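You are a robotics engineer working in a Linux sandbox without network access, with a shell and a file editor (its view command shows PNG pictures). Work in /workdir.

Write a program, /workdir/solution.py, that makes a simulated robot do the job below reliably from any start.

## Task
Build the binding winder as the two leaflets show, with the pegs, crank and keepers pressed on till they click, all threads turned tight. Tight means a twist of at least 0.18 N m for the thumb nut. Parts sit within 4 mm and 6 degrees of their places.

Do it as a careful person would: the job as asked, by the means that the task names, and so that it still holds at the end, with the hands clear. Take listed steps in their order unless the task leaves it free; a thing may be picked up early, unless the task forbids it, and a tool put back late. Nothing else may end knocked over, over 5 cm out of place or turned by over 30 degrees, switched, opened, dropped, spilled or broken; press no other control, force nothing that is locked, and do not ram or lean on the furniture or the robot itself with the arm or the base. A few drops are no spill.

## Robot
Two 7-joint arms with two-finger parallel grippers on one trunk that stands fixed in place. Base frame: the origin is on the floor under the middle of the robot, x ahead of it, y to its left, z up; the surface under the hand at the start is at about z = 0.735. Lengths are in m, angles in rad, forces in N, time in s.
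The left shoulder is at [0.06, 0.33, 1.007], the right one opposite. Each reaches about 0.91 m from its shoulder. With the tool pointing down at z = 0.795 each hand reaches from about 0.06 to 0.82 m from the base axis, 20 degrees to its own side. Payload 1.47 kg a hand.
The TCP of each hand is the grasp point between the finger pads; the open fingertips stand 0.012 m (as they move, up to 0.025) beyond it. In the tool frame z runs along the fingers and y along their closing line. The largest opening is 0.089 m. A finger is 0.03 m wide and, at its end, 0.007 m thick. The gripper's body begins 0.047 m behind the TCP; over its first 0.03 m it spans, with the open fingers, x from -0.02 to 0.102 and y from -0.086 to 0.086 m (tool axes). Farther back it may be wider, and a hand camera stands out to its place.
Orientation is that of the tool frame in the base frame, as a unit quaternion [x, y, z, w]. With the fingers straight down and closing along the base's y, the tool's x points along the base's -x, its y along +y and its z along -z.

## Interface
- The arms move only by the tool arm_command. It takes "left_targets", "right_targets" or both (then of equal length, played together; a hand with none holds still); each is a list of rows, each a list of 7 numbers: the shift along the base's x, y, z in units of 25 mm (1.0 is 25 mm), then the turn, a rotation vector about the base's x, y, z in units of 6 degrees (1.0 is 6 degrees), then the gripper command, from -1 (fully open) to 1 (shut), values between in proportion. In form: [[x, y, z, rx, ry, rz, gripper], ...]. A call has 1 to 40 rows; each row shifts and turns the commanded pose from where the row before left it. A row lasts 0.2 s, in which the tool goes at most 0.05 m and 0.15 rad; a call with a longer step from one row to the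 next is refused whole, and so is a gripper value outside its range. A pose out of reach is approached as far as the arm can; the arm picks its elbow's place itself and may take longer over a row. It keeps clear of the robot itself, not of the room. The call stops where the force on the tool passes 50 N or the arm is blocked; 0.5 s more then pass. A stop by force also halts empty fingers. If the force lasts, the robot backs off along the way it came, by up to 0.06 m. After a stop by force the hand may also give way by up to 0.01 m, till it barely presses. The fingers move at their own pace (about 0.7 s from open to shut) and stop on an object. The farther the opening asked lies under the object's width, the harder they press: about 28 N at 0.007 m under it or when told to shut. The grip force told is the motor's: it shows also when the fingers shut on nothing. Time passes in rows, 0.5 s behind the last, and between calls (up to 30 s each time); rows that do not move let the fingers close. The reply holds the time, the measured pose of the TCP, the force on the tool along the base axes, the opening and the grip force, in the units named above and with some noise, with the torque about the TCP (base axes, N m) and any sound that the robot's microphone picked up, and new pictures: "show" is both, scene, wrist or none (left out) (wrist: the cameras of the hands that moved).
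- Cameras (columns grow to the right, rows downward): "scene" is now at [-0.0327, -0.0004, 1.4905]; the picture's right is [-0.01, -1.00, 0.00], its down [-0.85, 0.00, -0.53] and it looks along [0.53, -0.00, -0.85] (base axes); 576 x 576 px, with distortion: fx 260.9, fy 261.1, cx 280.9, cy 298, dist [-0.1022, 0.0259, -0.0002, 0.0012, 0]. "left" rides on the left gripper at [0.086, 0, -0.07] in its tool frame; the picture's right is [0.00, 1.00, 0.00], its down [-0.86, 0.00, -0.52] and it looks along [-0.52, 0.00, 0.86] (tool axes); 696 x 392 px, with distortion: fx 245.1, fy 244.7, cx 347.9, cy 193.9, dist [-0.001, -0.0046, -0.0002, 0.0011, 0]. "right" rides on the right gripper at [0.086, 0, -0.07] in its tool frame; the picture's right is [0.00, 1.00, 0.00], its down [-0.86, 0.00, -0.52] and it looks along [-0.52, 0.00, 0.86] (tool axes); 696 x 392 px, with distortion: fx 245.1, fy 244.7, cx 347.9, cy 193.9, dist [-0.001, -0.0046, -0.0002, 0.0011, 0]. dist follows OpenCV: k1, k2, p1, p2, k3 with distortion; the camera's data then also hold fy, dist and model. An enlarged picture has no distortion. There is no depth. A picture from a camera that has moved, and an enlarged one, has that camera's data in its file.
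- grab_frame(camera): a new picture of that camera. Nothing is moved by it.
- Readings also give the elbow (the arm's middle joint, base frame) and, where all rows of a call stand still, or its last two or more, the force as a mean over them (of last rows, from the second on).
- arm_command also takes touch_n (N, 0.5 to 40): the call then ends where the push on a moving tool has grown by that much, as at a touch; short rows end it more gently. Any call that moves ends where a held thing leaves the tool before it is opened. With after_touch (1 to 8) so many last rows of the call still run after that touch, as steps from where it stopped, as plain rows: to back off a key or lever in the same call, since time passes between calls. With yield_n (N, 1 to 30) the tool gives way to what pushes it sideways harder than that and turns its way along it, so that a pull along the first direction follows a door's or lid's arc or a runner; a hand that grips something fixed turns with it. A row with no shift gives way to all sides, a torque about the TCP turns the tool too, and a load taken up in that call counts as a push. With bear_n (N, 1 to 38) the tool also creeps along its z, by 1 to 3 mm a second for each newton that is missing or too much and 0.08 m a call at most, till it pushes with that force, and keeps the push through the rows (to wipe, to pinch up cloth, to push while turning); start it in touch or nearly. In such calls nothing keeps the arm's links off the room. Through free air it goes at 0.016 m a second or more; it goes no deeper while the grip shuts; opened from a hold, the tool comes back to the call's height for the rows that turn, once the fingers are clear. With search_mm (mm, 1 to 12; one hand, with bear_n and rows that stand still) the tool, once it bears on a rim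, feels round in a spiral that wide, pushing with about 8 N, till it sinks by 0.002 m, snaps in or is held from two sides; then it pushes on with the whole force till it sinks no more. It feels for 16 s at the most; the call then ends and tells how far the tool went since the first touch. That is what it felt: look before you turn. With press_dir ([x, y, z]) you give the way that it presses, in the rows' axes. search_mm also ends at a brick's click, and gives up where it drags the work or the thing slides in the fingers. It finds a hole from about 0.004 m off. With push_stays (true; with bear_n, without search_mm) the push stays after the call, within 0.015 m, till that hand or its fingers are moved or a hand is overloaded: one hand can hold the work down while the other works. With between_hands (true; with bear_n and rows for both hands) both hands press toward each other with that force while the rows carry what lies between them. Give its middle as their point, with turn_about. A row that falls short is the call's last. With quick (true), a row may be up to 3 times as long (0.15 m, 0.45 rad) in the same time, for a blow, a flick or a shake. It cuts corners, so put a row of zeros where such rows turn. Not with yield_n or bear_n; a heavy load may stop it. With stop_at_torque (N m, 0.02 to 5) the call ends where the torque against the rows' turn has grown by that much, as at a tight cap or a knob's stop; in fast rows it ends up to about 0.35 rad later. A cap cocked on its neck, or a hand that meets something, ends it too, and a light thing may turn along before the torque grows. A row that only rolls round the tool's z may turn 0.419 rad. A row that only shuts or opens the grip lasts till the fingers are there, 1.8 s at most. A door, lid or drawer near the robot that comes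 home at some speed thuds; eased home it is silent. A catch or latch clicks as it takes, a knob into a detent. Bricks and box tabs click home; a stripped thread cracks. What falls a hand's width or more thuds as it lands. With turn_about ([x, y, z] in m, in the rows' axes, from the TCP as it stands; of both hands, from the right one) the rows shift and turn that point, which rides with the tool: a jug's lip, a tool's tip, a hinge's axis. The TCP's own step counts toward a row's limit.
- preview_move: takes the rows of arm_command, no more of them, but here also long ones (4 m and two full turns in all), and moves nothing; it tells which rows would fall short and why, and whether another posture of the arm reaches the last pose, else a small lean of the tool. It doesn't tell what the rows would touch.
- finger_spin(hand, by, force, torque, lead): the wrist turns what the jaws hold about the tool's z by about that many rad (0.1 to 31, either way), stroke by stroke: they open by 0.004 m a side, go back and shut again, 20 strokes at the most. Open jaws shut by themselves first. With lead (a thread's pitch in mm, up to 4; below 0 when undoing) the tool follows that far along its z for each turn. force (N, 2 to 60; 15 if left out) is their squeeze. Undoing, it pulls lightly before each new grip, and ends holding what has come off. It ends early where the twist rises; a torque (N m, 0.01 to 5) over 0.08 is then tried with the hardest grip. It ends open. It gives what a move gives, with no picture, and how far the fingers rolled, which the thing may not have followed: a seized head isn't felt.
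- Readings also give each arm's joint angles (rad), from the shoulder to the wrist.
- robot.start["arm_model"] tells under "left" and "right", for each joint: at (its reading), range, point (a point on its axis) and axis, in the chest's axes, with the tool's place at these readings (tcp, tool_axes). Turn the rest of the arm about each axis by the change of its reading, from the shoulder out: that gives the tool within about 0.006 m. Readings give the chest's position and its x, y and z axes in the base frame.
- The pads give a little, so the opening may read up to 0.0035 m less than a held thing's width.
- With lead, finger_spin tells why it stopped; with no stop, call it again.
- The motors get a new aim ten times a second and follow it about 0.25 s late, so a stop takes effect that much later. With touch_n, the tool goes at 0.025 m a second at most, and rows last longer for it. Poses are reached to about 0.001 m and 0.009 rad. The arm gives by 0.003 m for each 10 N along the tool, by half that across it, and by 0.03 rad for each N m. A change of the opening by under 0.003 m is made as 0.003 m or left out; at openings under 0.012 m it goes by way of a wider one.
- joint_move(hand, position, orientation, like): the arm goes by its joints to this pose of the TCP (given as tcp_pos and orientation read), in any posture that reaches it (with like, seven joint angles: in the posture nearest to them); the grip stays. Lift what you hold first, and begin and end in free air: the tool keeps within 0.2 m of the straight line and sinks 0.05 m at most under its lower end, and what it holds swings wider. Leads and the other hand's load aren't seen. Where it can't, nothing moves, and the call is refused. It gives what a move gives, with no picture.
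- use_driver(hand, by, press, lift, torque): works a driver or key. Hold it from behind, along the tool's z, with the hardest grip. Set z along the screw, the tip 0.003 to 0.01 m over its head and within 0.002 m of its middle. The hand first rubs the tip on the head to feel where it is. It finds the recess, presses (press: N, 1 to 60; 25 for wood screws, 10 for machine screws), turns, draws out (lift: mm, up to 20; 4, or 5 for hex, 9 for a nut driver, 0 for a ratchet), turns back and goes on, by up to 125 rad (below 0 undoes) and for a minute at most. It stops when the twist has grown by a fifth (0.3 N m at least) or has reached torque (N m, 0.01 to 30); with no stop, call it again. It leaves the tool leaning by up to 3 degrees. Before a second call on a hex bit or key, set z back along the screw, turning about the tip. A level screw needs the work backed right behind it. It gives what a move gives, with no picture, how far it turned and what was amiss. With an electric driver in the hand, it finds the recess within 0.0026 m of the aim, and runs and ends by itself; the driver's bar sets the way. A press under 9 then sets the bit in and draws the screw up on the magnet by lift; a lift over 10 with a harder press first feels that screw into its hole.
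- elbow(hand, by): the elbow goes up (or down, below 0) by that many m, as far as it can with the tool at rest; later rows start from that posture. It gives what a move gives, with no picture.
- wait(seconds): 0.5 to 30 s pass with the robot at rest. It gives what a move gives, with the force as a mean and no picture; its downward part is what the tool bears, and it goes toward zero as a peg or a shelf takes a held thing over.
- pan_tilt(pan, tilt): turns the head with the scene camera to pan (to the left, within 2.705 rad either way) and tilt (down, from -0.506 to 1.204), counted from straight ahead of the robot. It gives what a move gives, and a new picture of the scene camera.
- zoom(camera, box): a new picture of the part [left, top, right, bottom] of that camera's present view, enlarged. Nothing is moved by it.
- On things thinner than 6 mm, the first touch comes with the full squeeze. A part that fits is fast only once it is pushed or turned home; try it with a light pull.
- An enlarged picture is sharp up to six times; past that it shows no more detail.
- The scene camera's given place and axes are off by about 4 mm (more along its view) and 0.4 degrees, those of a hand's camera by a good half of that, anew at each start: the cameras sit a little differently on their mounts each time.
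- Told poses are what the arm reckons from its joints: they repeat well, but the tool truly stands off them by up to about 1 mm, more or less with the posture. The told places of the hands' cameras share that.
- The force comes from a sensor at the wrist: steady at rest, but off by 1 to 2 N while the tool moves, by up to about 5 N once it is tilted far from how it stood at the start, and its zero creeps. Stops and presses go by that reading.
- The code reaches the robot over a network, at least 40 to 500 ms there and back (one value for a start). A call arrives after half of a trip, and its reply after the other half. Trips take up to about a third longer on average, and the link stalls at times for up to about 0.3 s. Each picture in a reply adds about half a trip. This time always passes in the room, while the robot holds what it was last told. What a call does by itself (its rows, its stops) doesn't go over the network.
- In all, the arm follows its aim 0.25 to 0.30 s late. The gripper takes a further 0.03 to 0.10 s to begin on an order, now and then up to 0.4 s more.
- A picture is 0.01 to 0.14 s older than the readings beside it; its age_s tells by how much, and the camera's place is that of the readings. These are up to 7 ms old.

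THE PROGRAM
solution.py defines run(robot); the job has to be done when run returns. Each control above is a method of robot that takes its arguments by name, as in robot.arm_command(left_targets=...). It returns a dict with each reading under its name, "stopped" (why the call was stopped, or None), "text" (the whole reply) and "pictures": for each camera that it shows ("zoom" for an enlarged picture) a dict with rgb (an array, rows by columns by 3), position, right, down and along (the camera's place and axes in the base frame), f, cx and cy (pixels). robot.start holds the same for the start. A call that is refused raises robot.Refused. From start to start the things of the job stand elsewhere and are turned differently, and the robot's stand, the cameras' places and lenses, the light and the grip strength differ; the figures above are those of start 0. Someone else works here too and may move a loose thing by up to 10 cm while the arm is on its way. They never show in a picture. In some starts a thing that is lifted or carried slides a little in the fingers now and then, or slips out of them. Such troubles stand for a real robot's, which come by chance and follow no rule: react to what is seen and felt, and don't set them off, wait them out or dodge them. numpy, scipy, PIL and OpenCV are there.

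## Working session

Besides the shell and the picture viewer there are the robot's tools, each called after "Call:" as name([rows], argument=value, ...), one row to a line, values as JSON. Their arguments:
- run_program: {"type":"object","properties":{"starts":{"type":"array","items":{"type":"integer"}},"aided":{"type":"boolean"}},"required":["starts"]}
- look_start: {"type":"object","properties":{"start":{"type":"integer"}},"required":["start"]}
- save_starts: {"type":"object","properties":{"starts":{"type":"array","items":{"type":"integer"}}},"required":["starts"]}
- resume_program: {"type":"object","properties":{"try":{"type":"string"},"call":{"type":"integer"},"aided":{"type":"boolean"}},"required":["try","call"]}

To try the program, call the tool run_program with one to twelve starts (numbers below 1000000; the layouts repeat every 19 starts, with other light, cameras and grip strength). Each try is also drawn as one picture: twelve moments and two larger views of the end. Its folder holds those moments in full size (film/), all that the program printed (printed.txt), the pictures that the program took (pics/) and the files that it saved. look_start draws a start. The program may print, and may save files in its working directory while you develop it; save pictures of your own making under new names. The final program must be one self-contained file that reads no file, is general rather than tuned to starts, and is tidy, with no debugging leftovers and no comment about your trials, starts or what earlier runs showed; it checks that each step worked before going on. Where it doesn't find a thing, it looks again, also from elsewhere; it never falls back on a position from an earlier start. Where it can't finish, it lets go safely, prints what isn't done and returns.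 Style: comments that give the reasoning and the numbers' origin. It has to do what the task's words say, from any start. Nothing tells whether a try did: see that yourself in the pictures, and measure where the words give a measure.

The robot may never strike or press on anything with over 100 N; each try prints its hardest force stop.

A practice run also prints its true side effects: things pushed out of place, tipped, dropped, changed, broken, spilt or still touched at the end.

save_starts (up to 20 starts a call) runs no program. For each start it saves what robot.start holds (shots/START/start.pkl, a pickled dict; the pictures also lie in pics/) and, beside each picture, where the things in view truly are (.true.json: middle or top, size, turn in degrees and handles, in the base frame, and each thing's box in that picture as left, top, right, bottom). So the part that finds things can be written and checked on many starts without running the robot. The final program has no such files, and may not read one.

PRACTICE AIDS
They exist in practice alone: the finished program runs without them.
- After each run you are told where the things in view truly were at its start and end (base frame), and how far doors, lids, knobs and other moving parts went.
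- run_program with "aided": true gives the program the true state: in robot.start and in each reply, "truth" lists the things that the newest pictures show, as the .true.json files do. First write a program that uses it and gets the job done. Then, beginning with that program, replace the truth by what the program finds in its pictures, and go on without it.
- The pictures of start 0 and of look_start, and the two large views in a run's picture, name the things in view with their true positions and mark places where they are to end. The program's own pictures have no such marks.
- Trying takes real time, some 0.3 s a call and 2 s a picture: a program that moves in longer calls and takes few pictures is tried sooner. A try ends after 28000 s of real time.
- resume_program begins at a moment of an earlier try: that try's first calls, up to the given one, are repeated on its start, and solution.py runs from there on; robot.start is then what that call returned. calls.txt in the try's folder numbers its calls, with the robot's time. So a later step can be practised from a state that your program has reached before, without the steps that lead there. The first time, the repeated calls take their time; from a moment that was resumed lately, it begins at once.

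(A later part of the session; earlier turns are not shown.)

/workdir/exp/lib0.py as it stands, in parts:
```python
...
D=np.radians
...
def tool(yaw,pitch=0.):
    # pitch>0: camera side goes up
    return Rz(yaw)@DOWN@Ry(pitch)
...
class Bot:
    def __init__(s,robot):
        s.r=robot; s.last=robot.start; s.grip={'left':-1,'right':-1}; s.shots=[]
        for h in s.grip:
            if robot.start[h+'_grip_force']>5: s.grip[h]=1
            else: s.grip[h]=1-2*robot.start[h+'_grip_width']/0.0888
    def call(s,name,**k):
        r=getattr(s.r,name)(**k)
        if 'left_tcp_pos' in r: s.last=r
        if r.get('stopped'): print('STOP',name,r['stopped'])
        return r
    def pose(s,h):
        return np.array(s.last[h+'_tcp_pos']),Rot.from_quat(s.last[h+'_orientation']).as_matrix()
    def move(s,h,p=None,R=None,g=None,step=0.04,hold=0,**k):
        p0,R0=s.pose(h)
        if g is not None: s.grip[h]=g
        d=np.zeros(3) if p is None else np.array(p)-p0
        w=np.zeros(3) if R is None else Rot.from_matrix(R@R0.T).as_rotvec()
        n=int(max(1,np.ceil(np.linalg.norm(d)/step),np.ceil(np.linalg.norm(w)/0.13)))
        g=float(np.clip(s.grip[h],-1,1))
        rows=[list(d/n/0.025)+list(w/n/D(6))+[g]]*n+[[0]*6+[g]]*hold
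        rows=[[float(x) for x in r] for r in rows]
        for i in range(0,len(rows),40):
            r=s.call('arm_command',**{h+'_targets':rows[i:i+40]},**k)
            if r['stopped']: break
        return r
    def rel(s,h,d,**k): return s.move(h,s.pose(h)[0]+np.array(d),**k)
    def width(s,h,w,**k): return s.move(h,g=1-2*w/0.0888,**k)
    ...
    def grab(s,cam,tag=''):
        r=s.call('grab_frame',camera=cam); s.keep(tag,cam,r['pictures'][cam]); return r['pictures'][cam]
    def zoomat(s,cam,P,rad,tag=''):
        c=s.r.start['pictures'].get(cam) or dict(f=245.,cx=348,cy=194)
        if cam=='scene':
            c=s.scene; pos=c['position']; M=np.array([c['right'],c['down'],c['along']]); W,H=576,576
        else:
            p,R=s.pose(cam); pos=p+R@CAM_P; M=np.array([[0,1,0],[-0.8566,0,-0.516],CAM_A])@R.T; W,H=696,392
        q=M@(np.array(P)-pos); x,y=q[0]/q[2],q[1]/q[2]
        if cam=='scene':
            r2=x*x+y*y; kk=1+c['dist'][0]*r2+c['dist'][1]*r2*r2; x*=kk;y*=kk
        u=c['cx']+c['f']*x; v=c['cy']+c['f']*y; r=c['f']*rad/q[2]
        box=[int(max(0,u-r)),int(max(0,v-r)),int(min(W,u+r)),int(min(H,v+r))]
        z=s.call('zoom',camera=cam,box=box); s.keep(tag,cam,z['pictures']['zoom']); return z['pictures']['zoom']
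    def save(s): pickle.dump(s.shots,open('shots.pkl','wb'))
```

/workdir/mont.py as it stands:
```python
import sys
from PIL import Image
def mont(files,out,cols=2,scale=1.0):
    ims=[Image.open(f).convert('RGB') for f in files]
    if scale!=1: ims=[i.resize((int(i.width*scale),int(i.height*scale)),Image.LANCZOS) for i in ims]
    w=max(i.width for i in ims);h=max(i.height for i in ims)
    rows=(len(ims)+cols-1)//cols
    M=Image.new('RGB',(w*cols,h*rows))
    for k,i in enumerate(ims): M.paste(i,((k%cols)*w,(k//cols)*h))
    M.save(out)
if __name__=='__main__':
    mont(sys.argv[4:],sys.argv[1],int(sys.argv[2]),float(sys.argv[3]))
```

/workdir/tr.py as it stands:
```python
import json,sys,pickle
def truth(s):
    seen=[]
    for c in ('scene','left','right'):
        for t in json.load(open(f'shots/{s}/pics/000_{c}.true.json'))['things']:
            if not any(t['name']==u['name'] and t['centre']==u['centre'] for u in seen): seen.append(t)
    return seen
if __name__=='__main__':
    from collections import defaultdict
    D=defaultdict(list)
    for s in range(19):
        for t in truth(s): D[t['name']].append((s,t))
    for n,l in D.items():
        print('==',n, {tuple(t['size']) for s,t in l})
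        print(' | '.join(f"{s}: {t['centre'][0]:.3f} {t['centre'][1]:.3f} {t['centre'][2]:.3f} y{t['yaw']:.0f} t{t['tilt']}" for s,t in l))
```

View /workdir/v/a.png

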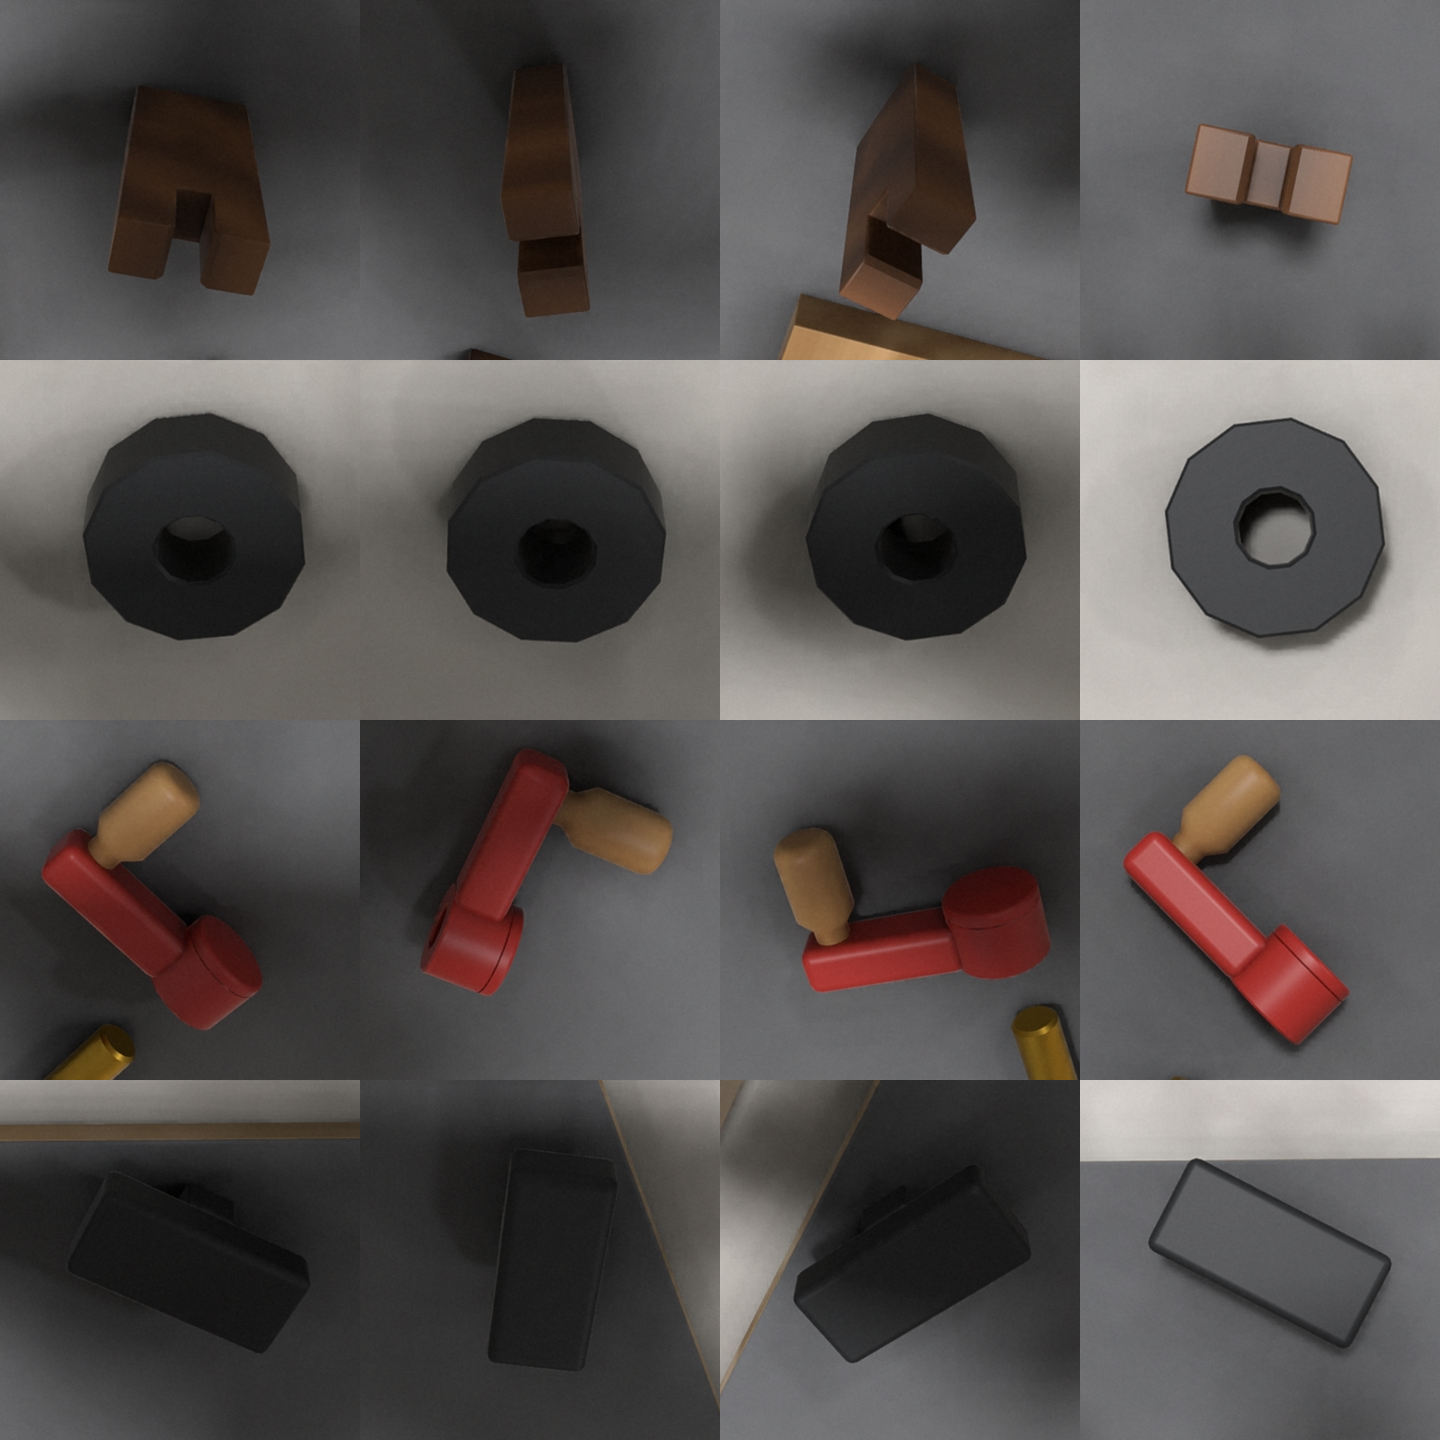

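View /workdir/v/b.png

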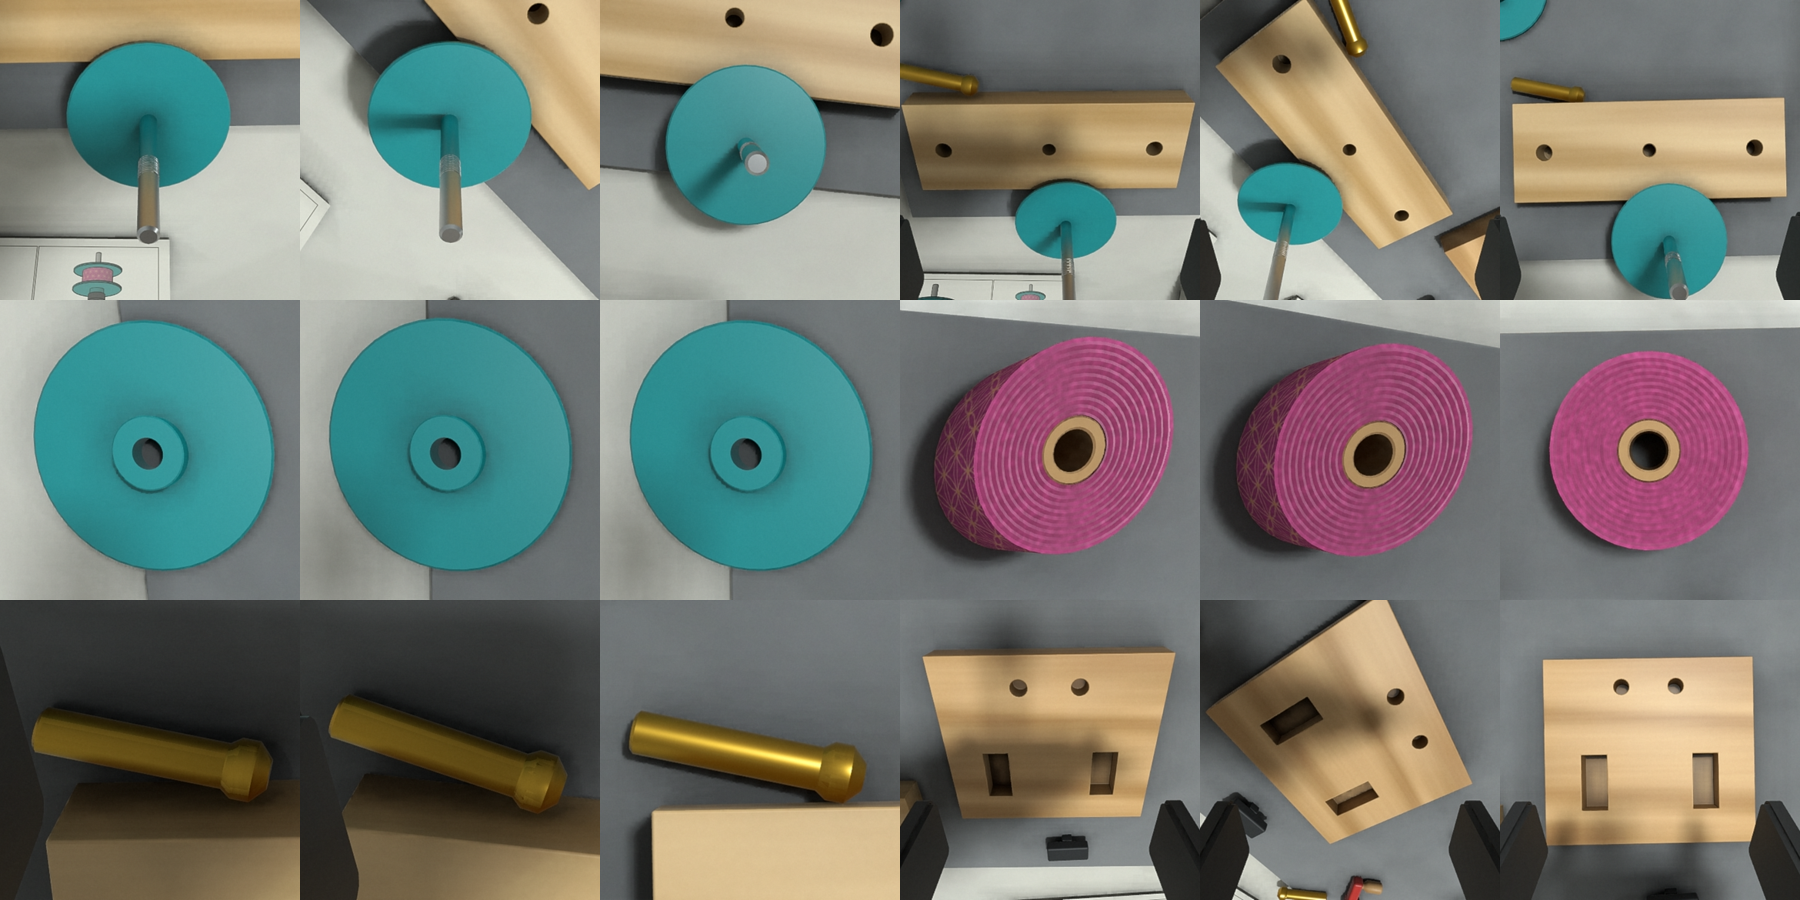

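```bash
cd /workdir
python3 - <<'EOF'
import pickle, numpy as np
from scipy.spatial.transform import Rotation as Rot
np.set_printoptions(precision=4,suppress=True,linewidth=150)
for s in (0,5):
  d=pickle.load(open(f'shots/{s}/start.pkl','rb'))
  for h in ('left','right'):
    m=d['arm_model'][h]
    P=np.array(m['point']);A=np.array(m['axis']);t=np.array(m['tcp']);T=np.array(m['tool_axes']).T
    for i in range(7):
        R=Rot.from_rotvec(-m['at'][i]*A[i]/np.linalg.norm(A[i])).as_matrix()
        P[i+1:]=(P[i+1:]-P[i])@R.T+P[i];A[i+1:]=A[i+1:]@R.T;t=R@(t-P[i])+P[i];T=R@T
    print(s,h);print(np.c_[P,A]);print(t,T.T.ravel())
EOF
```

```text
0 left
[[ 0.06    0.33    0.      0.      0.     -1.    ]
 [ 0.06    0.33    0.      0.0001  1.      0.    ]
 [ 0.06    0.33    0.293   0.     -0.     -1.    ]
 [ 0.1125  0.33    0.293   0.      1.     -0.    ]
 [ 0.035   0.33    0.6355  0.0001 -0.     -0.9999]
 [ 0.035   0.33    0.6355  0.0001  1.     -0.0001]
 [-0.041   0.33    0.7325  0.0001 -0.0002 -1.    ]]
[-0.041   0.33    0.8823] [-1.      0.     -0.0001 -0.     -1.      0.0002 -0.0001  0.0002  1.    ]
0 right
[[ 0.06   -0.33    0.      0.      0.      1.    ]
 [ 0.06   -0.33    0.     -0.      1.      0.    ]
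 [ 0.06   -0.3301  0.293   0.     -0.      1.    ]
 [ 0.1125 -0.33    0.293   0.0001  1.     -0.    ]
 [ 0.035  -0.33    0.6356 -0.0001  0.0001  1.    ]
 [ 0.035  -0.33    0.6356  0.0001  1.     -0.0001]
 [-0.041  -0.3299  0.7325 -0.      0.0001  1.    ]]
[-0.0409 -0.3298  0.8823] [-1.      0.0001 -0.     -0.0001 -1.      0.0001 -0.      0.0001  1.    ]
5 left
[[ 0.06    0.33    0.      0.      0.     -1.    ]
 [ 0.06    0.33    0.     -0.0001  1.      0.    ]
 [ 0.06    0.33    0.293   0.0001 -0.0001 -1.    ]
 [ 0.1125  0.33    0.293  -0.      1.      0.    ]
 [ 0.0349  0.33    0.6355  0.0001  0.0001 -1.    ]
 [ 0.0349  0.33    0.6355  0.      1.      0.    ]
 [-0.0411  0.33    0.7324  0.0001  0.0001 -1.    ]]
[-0.0411  0.33    0.8822] [-1.     -0.0001 -0.0001  0.0001 -1.     -0.0001 -0.0001 -0.0001  1.    ]
5 right
[[ 0.06   -0.33    0.      0.      0.      1.    ]
 [ 0.06   -0.33    0.      0.0001  1.      0.    ]
 [ 0.06   -0.33    0.293   0.     -0.      1.    ]
 [ 0.1125 -0.33    0.293   0.      1.      0.    ]
 [ 0.035  -0.33    0.6355 -0.      0.      1.    ]
 [ 0.035  -0.33    0.6355  0.      1.      0.    ]
 [-0.041  -0.3301  0.7325  0.     -0.0001  1.    ]]
[-0.041  -0.3301  0.8823] [-1.      0.0001  0.     -0.0001 -1.     -0.0001  0.     -0.0001  1.    ]
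```

```bash
cd /workdir; cat > ortho.py <<'EOF'
import numpy as np, cv2
def ortho(pic,O,ex,ey,xr,yr,res,grid=0.01,gain=1.0):
    """picture resampled on the plane O+x*ex+y*ey, with a grid"""
    xs=np.arange(xr[0],xr[1],res); ys=np.arange(yr[1],yr[0],-res)
    P=np.array(O)+xs[None,:,None]*np.array(ex)+ys[:,None,None]*np.array(ey)-pic['position']
    z=P@pic['along']; u=pic['cx']+pic['f']*(P@pic['right'])/z; v=pic['cy']+pic.get('fy',pic['f'])*(P@pic['down'])/z
    im=cv2.remap(pic['rgb'],u.astype('f4'),v.astype('f4'),cv2.INTER_CUBIC)
    im=np.clip(im*float(gain),0,255).astype('u1')
    for x in np.arange(np.ceil(xr[0]/grid),xr[1]/grid)*grid:
        c=int(round((x-xr[0])/res)); im[::6,min(c,im.shape[1]-1)]=(0,255,0); cv2.putText(im,f'{x*1000:.0f}',(c+1,10),0,0.33,(255,255,0))
    for y in np.arange(np.ceil(yr[0]/grid),yr[1]/grid)*grid:
        c=int(round((yr[1]-y)/res)); im[min(c,im.shape[0]-1),::6]=(0,255,0); cv2.putText(im,f'{y*1000:.0f}',(0,c-1),0,0.33,(255,255,0))
    return im
def ax(yaw):
    a=np.radians(yaw); return np.array([np.cos(a),np.sin(a),0]),np.array([-np.sin(a),np.cos(a),0])
def tile(ims,out,cols):
    h=max(i.shape[0] for i in ims);w=max(i.shape[1] for i in ims);rows=(len(ims)+cols-1)//cols
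    M=np.zeros((rows*h,cols*w,3),'u1')
    for k,i in enumerate(ims): M[(k//cols)*h:(k//cols)*h+i.shape[0],(k%cols)*w:(k%cols)*w+i.shape[1]]=i
    cv2.imwrite(out,M[:,:,::-1])
EOF
python3 - <<'EOF'
import pickle
from ortho import *
S=pickle.load(open('runs/003_start0/shots.pkl','rb'))
I=[]
I.append(ortho(S[33]['pic'],[0.428,-0.008,0.766],*ax(-89),(-.1,.1),(-.09,.09),0.0004))
I.append(ortho(S[21]['pic'],[0.517,-0.246,0.770],*ax(-89),(-.125,.125),(-.1,.1),0.0005))
I.append(ortho(S[11]['pic'],[0.527,0.196,0.755],*ax(-135),(-.04,.04),(-.036,.036),0.00016,0.005))
I.append(ortho(S[30]['pic'],[0.464,-0.333,0.751],*ax(-25-90+0),(-.04,.04),(-.036,.036),0.00016,0.005))
ex,ey=ax(169)
I.append(ortho(S[0]['pic'],np.array([0.366,0.176,0.744])+0.01*ex,ey,[0,0,1],(-.05,.05),(-.005,.1),0.00023,0.005,1.8))
I.append(ortho(S[3]['pic'],[0.366,0.176,0.836],ey,-ex,(-.03,.03),(-.025,.025),0.00012,0.005))
tile(I,'v/a.png',3)
EOF
```

```text
(no output)
```

View /workdir/v/a.png

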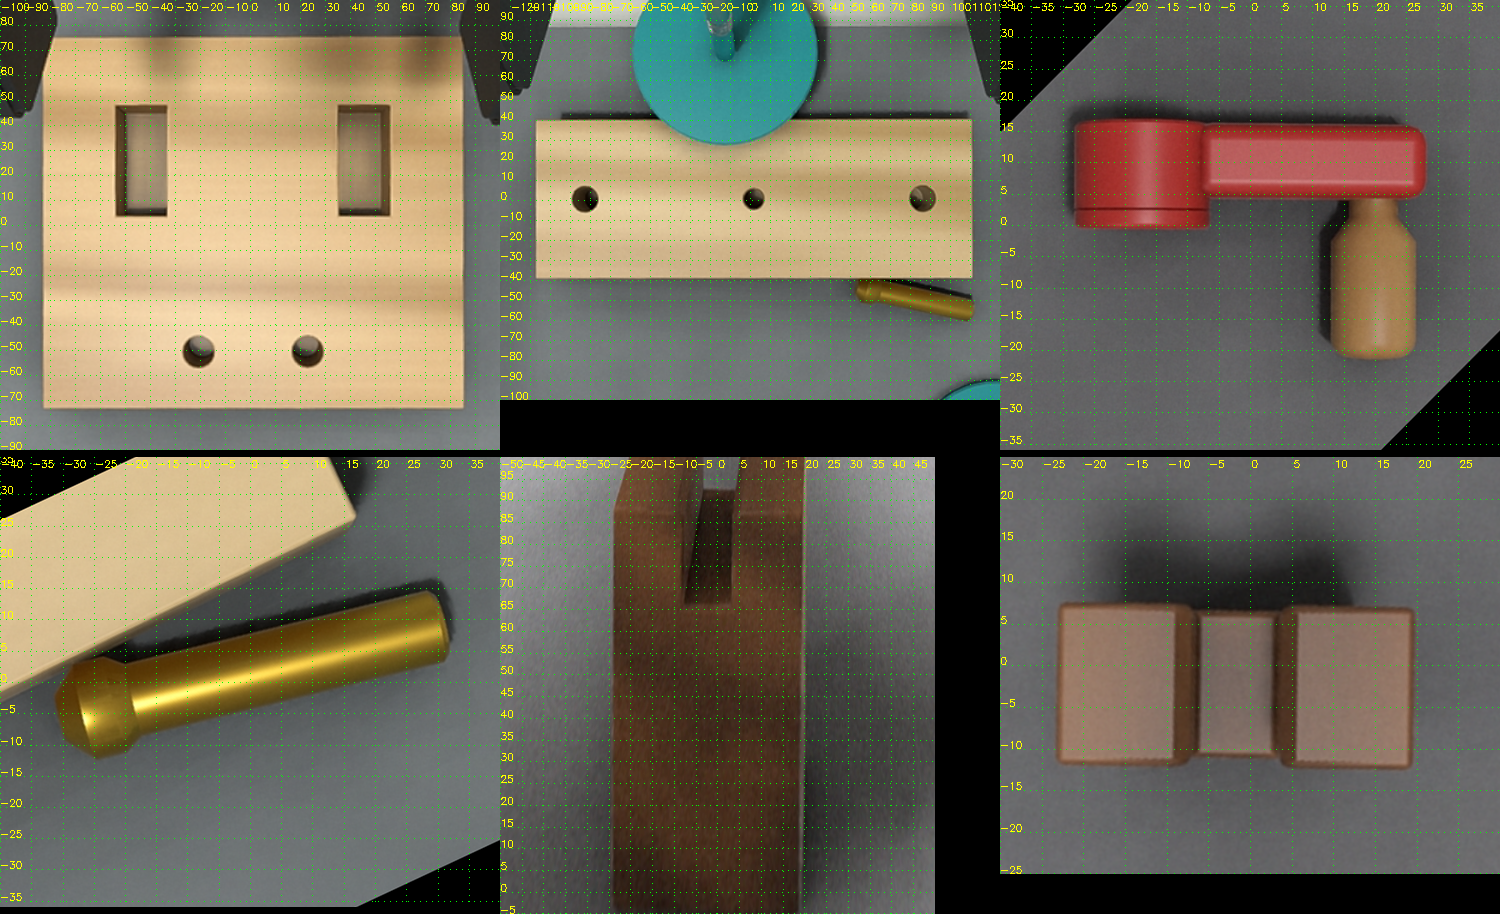

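```bash
cd /workdir
cat > exp/lib1.py <<'EOF'
LO=np.array([-3.054,-2.024,-3.054,-0.052,-3.054,-1.658,-3.054]);HI=np.array([3.054,2.059,3.054,3.159,3.054,3.106,3.054])
SH={'left':np.array([0.06,0.33,1.007]),'right':np.array([0.06,-0.33,1.007])}
SG={'left':np.array([-1,1,-1,1,-1,1,-1.]),'right':np.ones(7)}
T0=np.diag([-1.,-1,1]);LA=np.array([0.0525,0,0.293]);LB=np.array([-0.0775,0,0.3425]);LC=np.array([-0.076,0,0.2468])
def bz(a):
    c,s=np.cos(a),np.sin(a);M=np.zeros(np.shape(a)+(3,3));M[...,0,0]=M[...,1,1]=c;M[...,0,1]=-s;M[...,1,0]=s;M[...,2,2]=1;return M
def by(a):
    c,s=np.cos(a),np.sin(a);M=np.zeros(np.shape(a)+(3,3));M[...,0,0]=M[...,2,2]=c;M[...,0,2]=s;M[...,2,0]=-s;M[...,1,1]=1;return M
def fk(h,q):
    q=np.asarray(q)*SG[h];R3=bz(q[...,0])@by(q[...,1])@bz(q[...,2]);E=SH[h]+R3@LA;R4=R3@by(q[...,3]);W=E+R4@LB
    R6=R4@bz(q[...,4])@by(q[...,5]);return E,W,W+R6@LC,R6@bz(q[...,6])@T0
def ik(h,p,R):
    q7=np.linspace(-2.95,2.95,237);R6=R@T0@bz(-q7);v=p-R6@LC-SH[h]
    a,b=np.linalg.norm(LA),np.linalg.norm(LB);c=((v*v).sum(1)-a*a-b*b)/(2*a*b);q4=0.3998+np.arccos(np.clip(c,-1,1))
    v4=by(-q4)@LA+LB;v6=np.einsum('nji,nj->ni',R6,v);k=v4[:,2]/np.hypot(v6[:,0],v6[:,2]);ok=(abs(c)<1)&(abs(k)<1)
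    q7,R6,v,q4,v4,v6,k=[x[ok] for x in (q7,R6,v,q4,v4,v6,k)];out=[]
    for s in(1,-1):
        q6=np.arctan2(-v6[:,0],v6[:,2])+s*np.arccos(k);R5=R6@by(-q6);v5=np.einsum('nji,nj->ni',R5,v)
        q5=np.arctan2(0,v4[:,0])-np.arctan2(v5[:,1],v5[:,0]);R3=R5@bz(-q5)@by(-q4)
        for f in(1,-1):
            out.append(np.c_[np.arctan2(f*R3[:,1,2],f*R3[:,0,2]),f*np.arccos(np.clip(R3[:,2,2],-1,1)),np.arctan2(f*R3[:,2,1],-f*R3[:,2,0]),q4,q5,q6,q7])
    Q=(np.vstack(out)+np.pi)%(2*np.pi)-np.pi;Q=Q*SG[h];return Q[((Q>LO+0.05)&(Q<HI-0.05)).all(1)]
def best(h,p,R):
    Q=ik(h,np.array(p),R)
    if not len(Q): return None
    E,W,_,_=fk(h,Q);cost=-5*E[:,2]+0.3*Q[:,2]**2+0.1*Q[:,4]**2+0.05*Q[:,0]**2+(np.maximum(0,0.4-np.minimum(Q-LO,HI-Q))**2).sum(1)*5
    return Q[cost.argmin()]
def tip(w): return 0.012+np.sqrt(.055**2-(.035465-(.0888-w)/2)**2)-.042039
def jm(b,h,p,R):
    q=best(h,p,R);t=b.last['time_s']
    r=b.call('joint_move',hand=h,position=[float(x) for x in p],orientation=[float(x) for x in Rot.from_matrix(R).as_quat()],like=[float(x) for x in q])
    print('jm',h,'dq',np.round(np.array(r[h+'_joint angles'])-q,2),'err',np.round((b.pose(h)[0]-p)*1000,1),'t',round(r['time_s']-t,1));return r
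SKIP=('time_s','left_','right_','chest','head pan','left joints','right joints','hardest','stops so')
def say(b,h,tag):
    r=b.last;print(tag,'t',r['time_s'],r[h+'_tcp_pos'],'F',r[h+'_force'],'T',r[h+'_torque'],'w',r[h+'_grip_width'],r[h+'_grip_force'],'|',' / '.join(l for l in r['text'].split('\n') if not l.startswith(SKIP)))
def truth(b,name,cam='scene'):
    r=b.call('grab_frame',camera=cam);T=r['truth'];T=T['things'] if isinstance(T,dict) and 'things' in T else T
    L=[t for t in T if t['name']==name];print('  truth',[(t['name'],t['centre'],t['yaw'],t['tilt']) for t in L]);return L
def still(b,h,n=2,**k): return b.call('arm_command',**{h+'_targets':[[0,0,0,0,0,0,float(b.grip[h])]]*n},**k)
def pick(b,h,p,R,wopen,up=0.1):
    p=np.array(p);b.width(h,wopen);jm(b,h,p+[0,0,up],R);b.move(h,p+[0,0,0.02],R);b.move(h,p,R,step=0.01);b.move(h,g=1);say(b,h,'grip');b.rel(h,[0,0,up],step=0.02);say(b,h,'lift')
def put(b,h,p,R,zrim,zend,force=6):
    """p: xy of the TCP; zrim: TCP height at first contact; zend: when home"""
    jm(b,h,[p[0],p[1],zrim+0.05],R);b.move(h,[p[0],p[1],zrim+0.006],R);b.move(h,[p[0],p[1],zrim-0.008],step=0.002,touch_n=3);say(b,h,'touch')
    if b.last['stopped']: still(b,h,bear_n=force,search_mm=4,press_dir=[0,0,-1]);say(b,h,'search')
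    b.move(h,[*b.pose(h)[0][:2],zend-0.003],step=0.004,touch_n=6);say(b,h,'down')
EOF
cat > exp/e2.py <<'EOF'
def run(robot):
    b=Bot(robot); b.scene=robot.start['pictures']['scene']; H='right'
    print(type(robot.start['truth']), str(robot.start['truth'])[:200])
    try:
        jm(b,'left',[0.35,0.4,1.05],tool(D(-20)))
        R=tool(D(90)); X=np.array([0.455,-0.19])
        zg=0.878-0.03+tip(0.01)
        pick(b,H,[0.524,-0.136,zg],R,0.04,0.06)
        b.zoomat(H,b.pose(H)[0]+[0,0,-0.05],0.06,'axle held')
        put(b,H,X,R,zg+0.026,zg)
        b.width(H,0.04);b.rel(H,[0,0,0.08]);a=truth(b,'reel axle')[0];top=a['foot_top_z'][1]
        b.zoomat('scene',[*X,0.82],0.09,'axle in')
        zg=0.744+0.006+tip(0.056)
        pick(b,H,[0.330,-0.074,zg],R,0.08,0.19)
        b.zoomat(H,b.pose(H)[0]+[0,0,-0.01],0.05,'roll held')
        put(b,H,X,R,zg+top-0.744,zg+top-0.744-0.04)
        b.width(H,0.08);say(b,H,'rel');b.rel(H,[0,0,0.1]);truth(b,'binding roll')
        b.zoomat('scene',[*X,0.82],0.09,'roll in')
        zg=0.744+0.006+tip(0.026)
        pick(b,H,[0.281,-0.213,zg],R,0.05,0.19)
        b.zoomat(H,b.pose(H)[0]+[0,0,-0.02],0.06,'disc held')
        put(b,H,X,R,zg+top-0.744,zg+0.07)
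        b.width(H,0.05);say(b,H,'rel');b.rel(H,[0,0,0.1]);truth(b,'reel disc')
        b.zoomat('scene',[*X,0.82],0.09,'disc in')
        zg=0.744+0.002+tip(0.03)
        pick(b,H,[0.331,0.082,zg],R,0.05,0.19)
        b.zoomat(H,b.pose(H)[0]+[0,0,-0.02],0.03,'nut held')
        put(b,H,X,R,zg+top-0.744,zg+0.08)
        truth(b,'thumb nut');b.zoomat('scene',[*X,0.82],0.09,'nut in')
    finally:
        b.save()
EOF
cat exp/lib0.py exp/lib1.py exp/e2.py > solution.py; python3 -c "
from solution import *
for h in('left','right'):
    q=best(h,[0.455,-0.19,0.9],tool(D(90)));print(q,fk(h,q)[2:])
import pickle
d=pickle.load(open('shots/3/start.pkl','rb'));print(fk('left',d['left_joint angles'])[2],d['left_tcp_pos'])
"
```

```text
[ 0.87606886  0.70370559  0.06905373  1.23295557 -0.04779959  1.20648906
 -0.625     ] (array([ 0.45500167, -0.19000176,  0.9000063 ]), array([[-4.21312966e-16, -1.00000000e+00, -4.37755172e-17],
       [-1.00000000e+00,  3.11776612e-16,  5.69570251e-17],
       [-5.85697882e-17,  1.02857754e-16, -1.00000000e+00]]))
[ 0.19852424 -0.08150169  0.14043634  2.33583019  0.01470688  0.88651824
  1.9       ] (array([ 0.45500523, -0.18999808,  0.90000683]), array([[-3.12402277e-16, -1.00000000e+00,  4.18833429e-16],
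       [-1.00000000e+00,  3.74719170e-16,  1.64525786e-16],
       [-1.58683896e-16, -4.14327107e-16, -1.00000000e+00]]))
[0.3984296  0.23601534 1.06213102] [0.3982, 0.2355, 1.0624]
```

Call:
run_program(starts=[3], aided=true)

```text
start 3: the program ran to its end; ended at 90 s after 59 calls; force stops 0; side effects: winder nut is still touched; picture: runs/004_start3/film.png
truly, at the start (base frame, m): winder base middle [0.497, 0.069, 0.755], turned 39.0 degrees; forked upright middle [0.224, 0.169, 0.79], turned 166.0 degrees; forked upright middle [0.309, 0.45, 0.781], turned 115.0 degrees; reel axle middle [0.524, -0.136, 0.811], turned 162.0 degrees; binding roll middle [0.33, -0.074, 0.76], turned 71.0 degrees; reel disc middle [0.281, -0.213, 0.75], turned -69.0 degrees; fork keeper middle [0.257, 0.255, 0.754], turned 178.0 degrees; guide peg middle [0.255, 0.089, 0.751], turned -43.0 degrees; fork keeper middle [0.348, 0.006, 0.754], turned -164.0 degrees; guide peg middle [0.409, -0.07, 0.751], turned 159.0 degrees; thumb nut middle [0.331, 0.082, 0.75], turned -86.0 degrees; red crank middle [0.555, 0.376, 0.751], turned 165.0 degrees; spindle rest block middle [0.455, -0.19, 0.757], turned -90.0 degrees; winder project board middle [0.38, 0.05, 0.739], turned -90.0 degrees
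truly, at the end (base frame, m): winder base middle [0.497, 0.069, 0.755], turned 39.0 degrees; forked upright middle [0.224, 0.169, 0.79], turned 166.0 degrees; forked upright middle [0.309, 0.45, 0.781], turned 115.0 degrees; reel axle middle [0.455, -0.19, 0.815], turned 162.0 degrees; binding roll middle [0.454, -0.19, 0.801], turned 74.0 degrees; reel disc middle [0.455, -0.189, 0.823], turned -69.0 degrees; fork keeper middle [0.257, 0.255, 0.754], turned 178.0 degrees; guide peg middle [0.255, 0.089, 0.751], turned -43.0 degrees; fork keeper middle [0.348, 0.006, 0.754], turned -164.0 degrees; guide peg middle [0.409, -0.07, 0.751], turned 159.0 degrees; thumb nut middle [0.455, -0.19, 0.845], turned -83.0 degrees; red crank middle [0.555, 0.376, 0.751], turned 165.0 degrees; spindle rest block middle [0.455, -0.19, 0.757], turned -90.0 degrees; winder project board middle [0.38, 0.05, 0.739], turned -90.0 degrees; reel leaflet middle [0.739, -0.376, 0.855], turned -86.0 degrees; leaflet middle [0.759, 0.064, 0.868], turned -81.0 degrees
0.04, 0.0] w 0.0548 27.9 | 
lift t 38.9 [0.3298, -0.0738, 0.9616] F [0.3, -0.4, -0.2] T [0.05, 0.04, -0.01] w 0.0548 27.6 | 
jm right dq [-0. -0.  0.  0.  0.  0. -0.] err [-0.5  0.2  0. ] t 2.2
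touch t 45.0 [0.4544, -0.1899, 0.9021] F [0.3, -0.3, -0.2] T [0.04, 0.05, -0.01] w 0.0548 27.8 | 
down t 47.5 [0.4545, -0.1896, 0.8668] F [0.1, -0.2, -0.2] T [0.03, 0.02, 0.0] w 0.0548 27.6 | 
rel t 48.7 [0.4545, -0.1896, 0.8668] F [0.2, -0.2, 0.1] T [0.03, 0.04, 0.0] w 0.0799 0.1 | 
  truth [('binding roll', [0.455, -0.191, 0.801], 74.0, 0)]
jm right dq [-0.01 -0.01  0.01  0.    0.01 -0.   -0.01] err [-0.3  0.1  0.7] t 1.6
grip t 56.9 [0.2814, -0.2122, 0.7752] F [0.1, -0.3, -0.2] T [0.05, 0.01, -0.01] w 0.0243 27.7 | 
lift t 59.5 [0.2814, -0.2124, 0.9659] F [-0.2, -0.1, -0.8] T [0.0, -0.03, 0.0] w 0.0243 27.5 | 
jm right dq [ 0. -0. -0. -0. -0.  0.  0.] err [ 0.5 -0.1 -0.1] t 1.9
touch t 64.7 [0.4552, -0.1888, 0.905] F [0.0, -0.2, -0.3] T [0.04, 0.01, 0.0] w 0.0243 27.8 | 
STOP arm_command stopped in row 16 (right hand): the force on the tool changed by as much as was asked; the commanded pose now lies on the row's line, as far along as the tool got
down t 68.8 [0.4556, -0.1888, 0.848] F [0.5, -0.4, 0.6] T [0.04, 0.02, -0.01] w 0.0243 28.3 | stopped in row 16 (right hand): the force on the tool changed by as much as was asked; the commanded pose now lies on the row's line, as far along as the tool got
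rel t 69.8 [0.4556, -0.1887, 0.8479] F [0.3, -0.4, 0.2] T [0.06, 0.04, 0.0] w 0.0505 0.0 | 
  truth [('reel disc', [0.455, -0.19, 0.823], -69.0, 0)]
jm right dq [-0.01  0.    0.01 -0.   -0.    0.01  0.  ] err [-0.7  0.3  0.9] t 1.7
grip t 78.0 [0.331, 0.0823, 0.7717] F [0.4, 0.1, 2.5] T [0.03, 0.04, 0.0] w 0.0308 28.4 | 
lift t 80.6 [0.3312, 0.0818, 0.9615] F [0.1, -0.4, -0.6] T [0.06, 0.01, -0.01] w 0.0308 28.3 | 
jm right dq [-0.01 -0.    0.02 -0.   -0.   -0.    0.  ] err [0.  0.9 0.2] t 2.6
touch t 87.3 [0.454, -0.1899, 0.9017] F [0.3, 0.0, 0.0] T [0.0, 0.04, 0.0] w 0.0308 27.5 | 
STOP arm_command stopped in row 11 (right hand): the force on the tool changed by as much as was asked; the commanded pose now lies on the row's line, as far along as the tool got
down t 90.1 [0.455, -0.19, 0.8664] F [0.4, -0.2, 0.4] T [0.06, -0.01, -0.01] w 0.0308 28.2 | stopped in row 11 (right hand): the force on the tool changed by as much as was asked; the commanded pose now lies on the row's line, as far along as the tool got
  truth [('thumb nut', [0.455, -0.19, 0.845], -83.0, 0)]
```

```bash
cd /workdir; head -12 runs/004_start3/printed.txt | cut -c1-330; cat > sm.py <<'EOF'
import sys,pickle,numpy as np
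from PIL import Image,ImageDraw
# sm.py run cols size idx...
S=pickle.load(open(f'runs/{sys.argv[1]}/shots.pkl','rb'));cols=int(sys.argv[2]);sz=int(sys.argv[3]);idx=[int(i) for i in sys.argv[4:]] or range(len(S))
rows=(len(idx)+cols-1)//cols;M=Image.new('RGB',(cols*sz,rows*sz))
for k,i in enumerate(idx):
    im=Image.fromarray(S[i]['pic']['rgb']);w,h=im.size
    if w>h: im=im.crop(((w-h)//2-40,0,(w+h)//2+40,h))
    im.thumbnail((sz,sz)) if max(im.size)>sz else None
    if max(im.size)<sz: im=im.resize((sz,int(sz*im.height/im.width)))
    ImageDraw.Draw(im).text((3,3),f"{i} {S[i]['tag']}",fill=(255,255,0));M.paste(im,((k%cols)*sz,(k//cols)*sz))
M.save('v/a.png')
EOF
python3 sm.py 004_start3 4 380
```

```text
<class 'list'> [{'name': 'winder base', 'centre': [0.497, 0.069, 0.755], 'size': [0.17, 0.15, 0.022], 'yaw': 39.0, 'tilt': 0, 'foot_top_z': [0.744, 0.766]}, {'name': 'forked upright', 'centre': [0.224, 0.169, 0.79],
jm left dq [-0.02 -0.    0.01  0.    0.01 -0.   -0.01] err [-0.1  0.   0.1] t 6.3
jm right dq [ 0.04  0.   -0.05 -0.    0.01  0.   -0.01] err [ 0.3 -0.3 -0.1] t 5.8
grip t 16.7 [0.5233, -0.1361, 0.8727] F [0.7, -0.4, 0.1] T [0.05, 0.01, -0.01] w 0.0092 28.6 | 
lift t 18.2 [0.5236, -0.1368, 0.9327] F [0.3, -0.3, -1.3] T [0.03, 0.06, 0.0] w 0.0092 27.9 | 
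jm right dq [-0.01  0.    0.01 -0.    0.    0.    0.  ] err [-0.2  0.3  0.1] t 1.5
touch t 22.8 [0.4543, -0.1902, 0.8903] F [0.8, 0.3, -1.0] T [0.0, 0.03, -0.01] w 0.0092 28.0 | 
STOP arm_command stopped in row 6 (right hand): the force on the tool changed by as much as was asked; the commanded pose now lies on the row's line, as far along as the tool got
down t 24.7 [0.4552, -0.19, 0.8766] F [0.1, -0.3, 0.3] T [0.02, 0.04, 0.0] w 0.0092 28.3 | stopped in row 6 (right hand): the force on the tool changed by as much as was asked; the commanded pose now lies on the row's line, as far along as the tool got
  truth [('reel axle', [0.455, -0.19, 0.815], 162.0, 0)]
jm right dq [-0.04  0.    0.04 -0.    0.01 -0.   -0.01] err [ 0.2 -0.1 -0.3] t 2.1
grip t 36.2 [0.3297, -0.073, 0.7714] F [0.4, -0.2, 0.0] T [0.04, 0.04, 0.0] w 0.0548 27.9 | 
```

View /workdir/v/a.png

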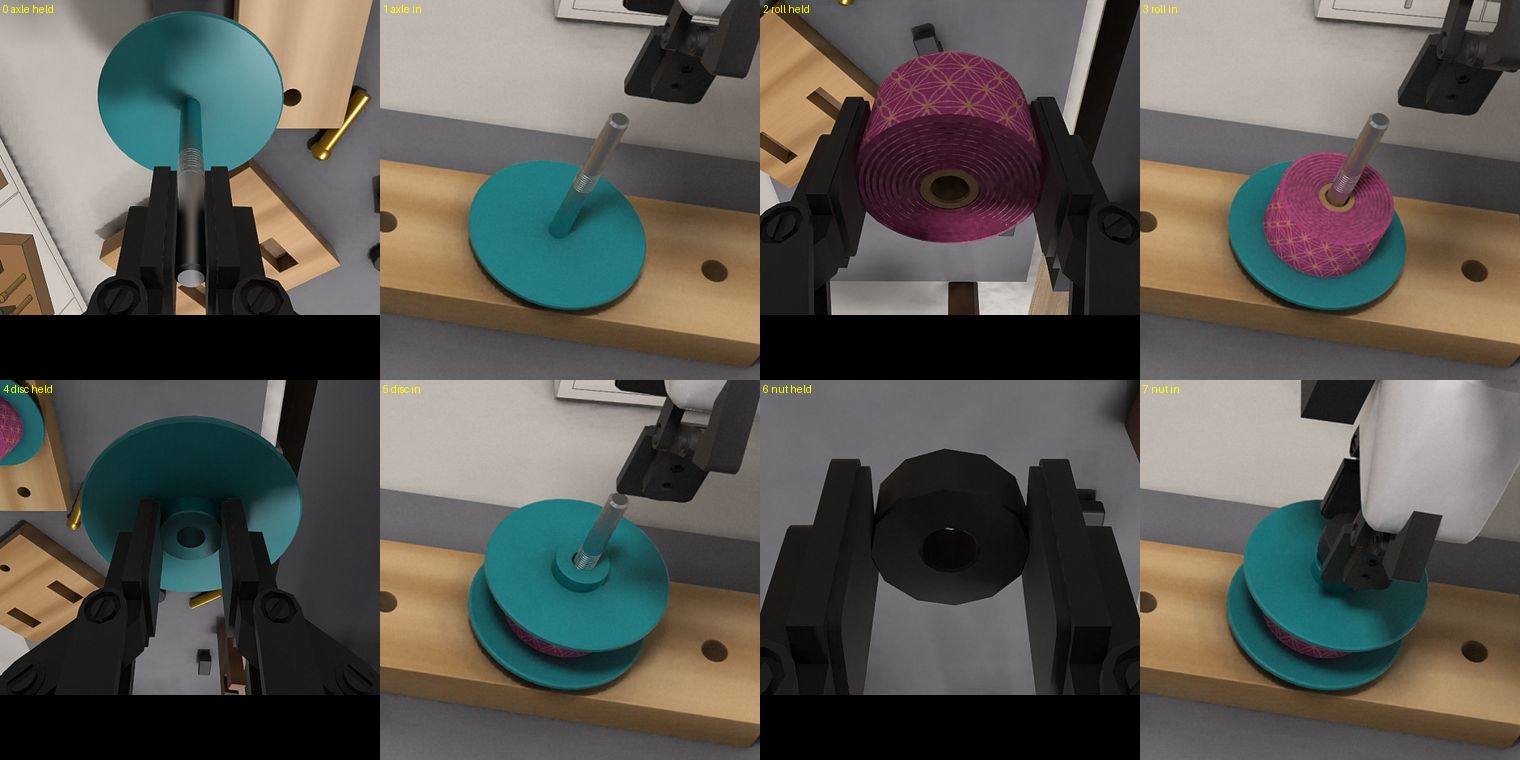

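```bash
cd /workdir; cat > exp/e3.py <<'EOF'
def tr3(b):
    r=b.call('grab_frame',camera='scene');print('  truth',[(t['name'][-4:],t['centre'],t['yaw'],t['tilt']) for t in r['truth'] if t['name'] in('reel axle','binding roll','reel disc','thumb nut','spindle rest block')])
def run(robot):
    r=robot.wait(seconds=0.5);robot.start.update(r)
    b=Bot(robot); H='right'
    for i in range(5):
        b.call('finger_spin',hand=H,by=6.28,force=15,torque=0.25,lead=1.5);say(b,H,'spin');print(b.last['right_joint angles']);tr3(b)
EOF
cat exp/lib0.py exp/lib1.py exp/e3.py > solution.py; tail -3 runs/004_start3/calls.txt
```

```text
57 90.1 s arm_command
58 90.2 s grab_frame
59 90.3 s zoom
```

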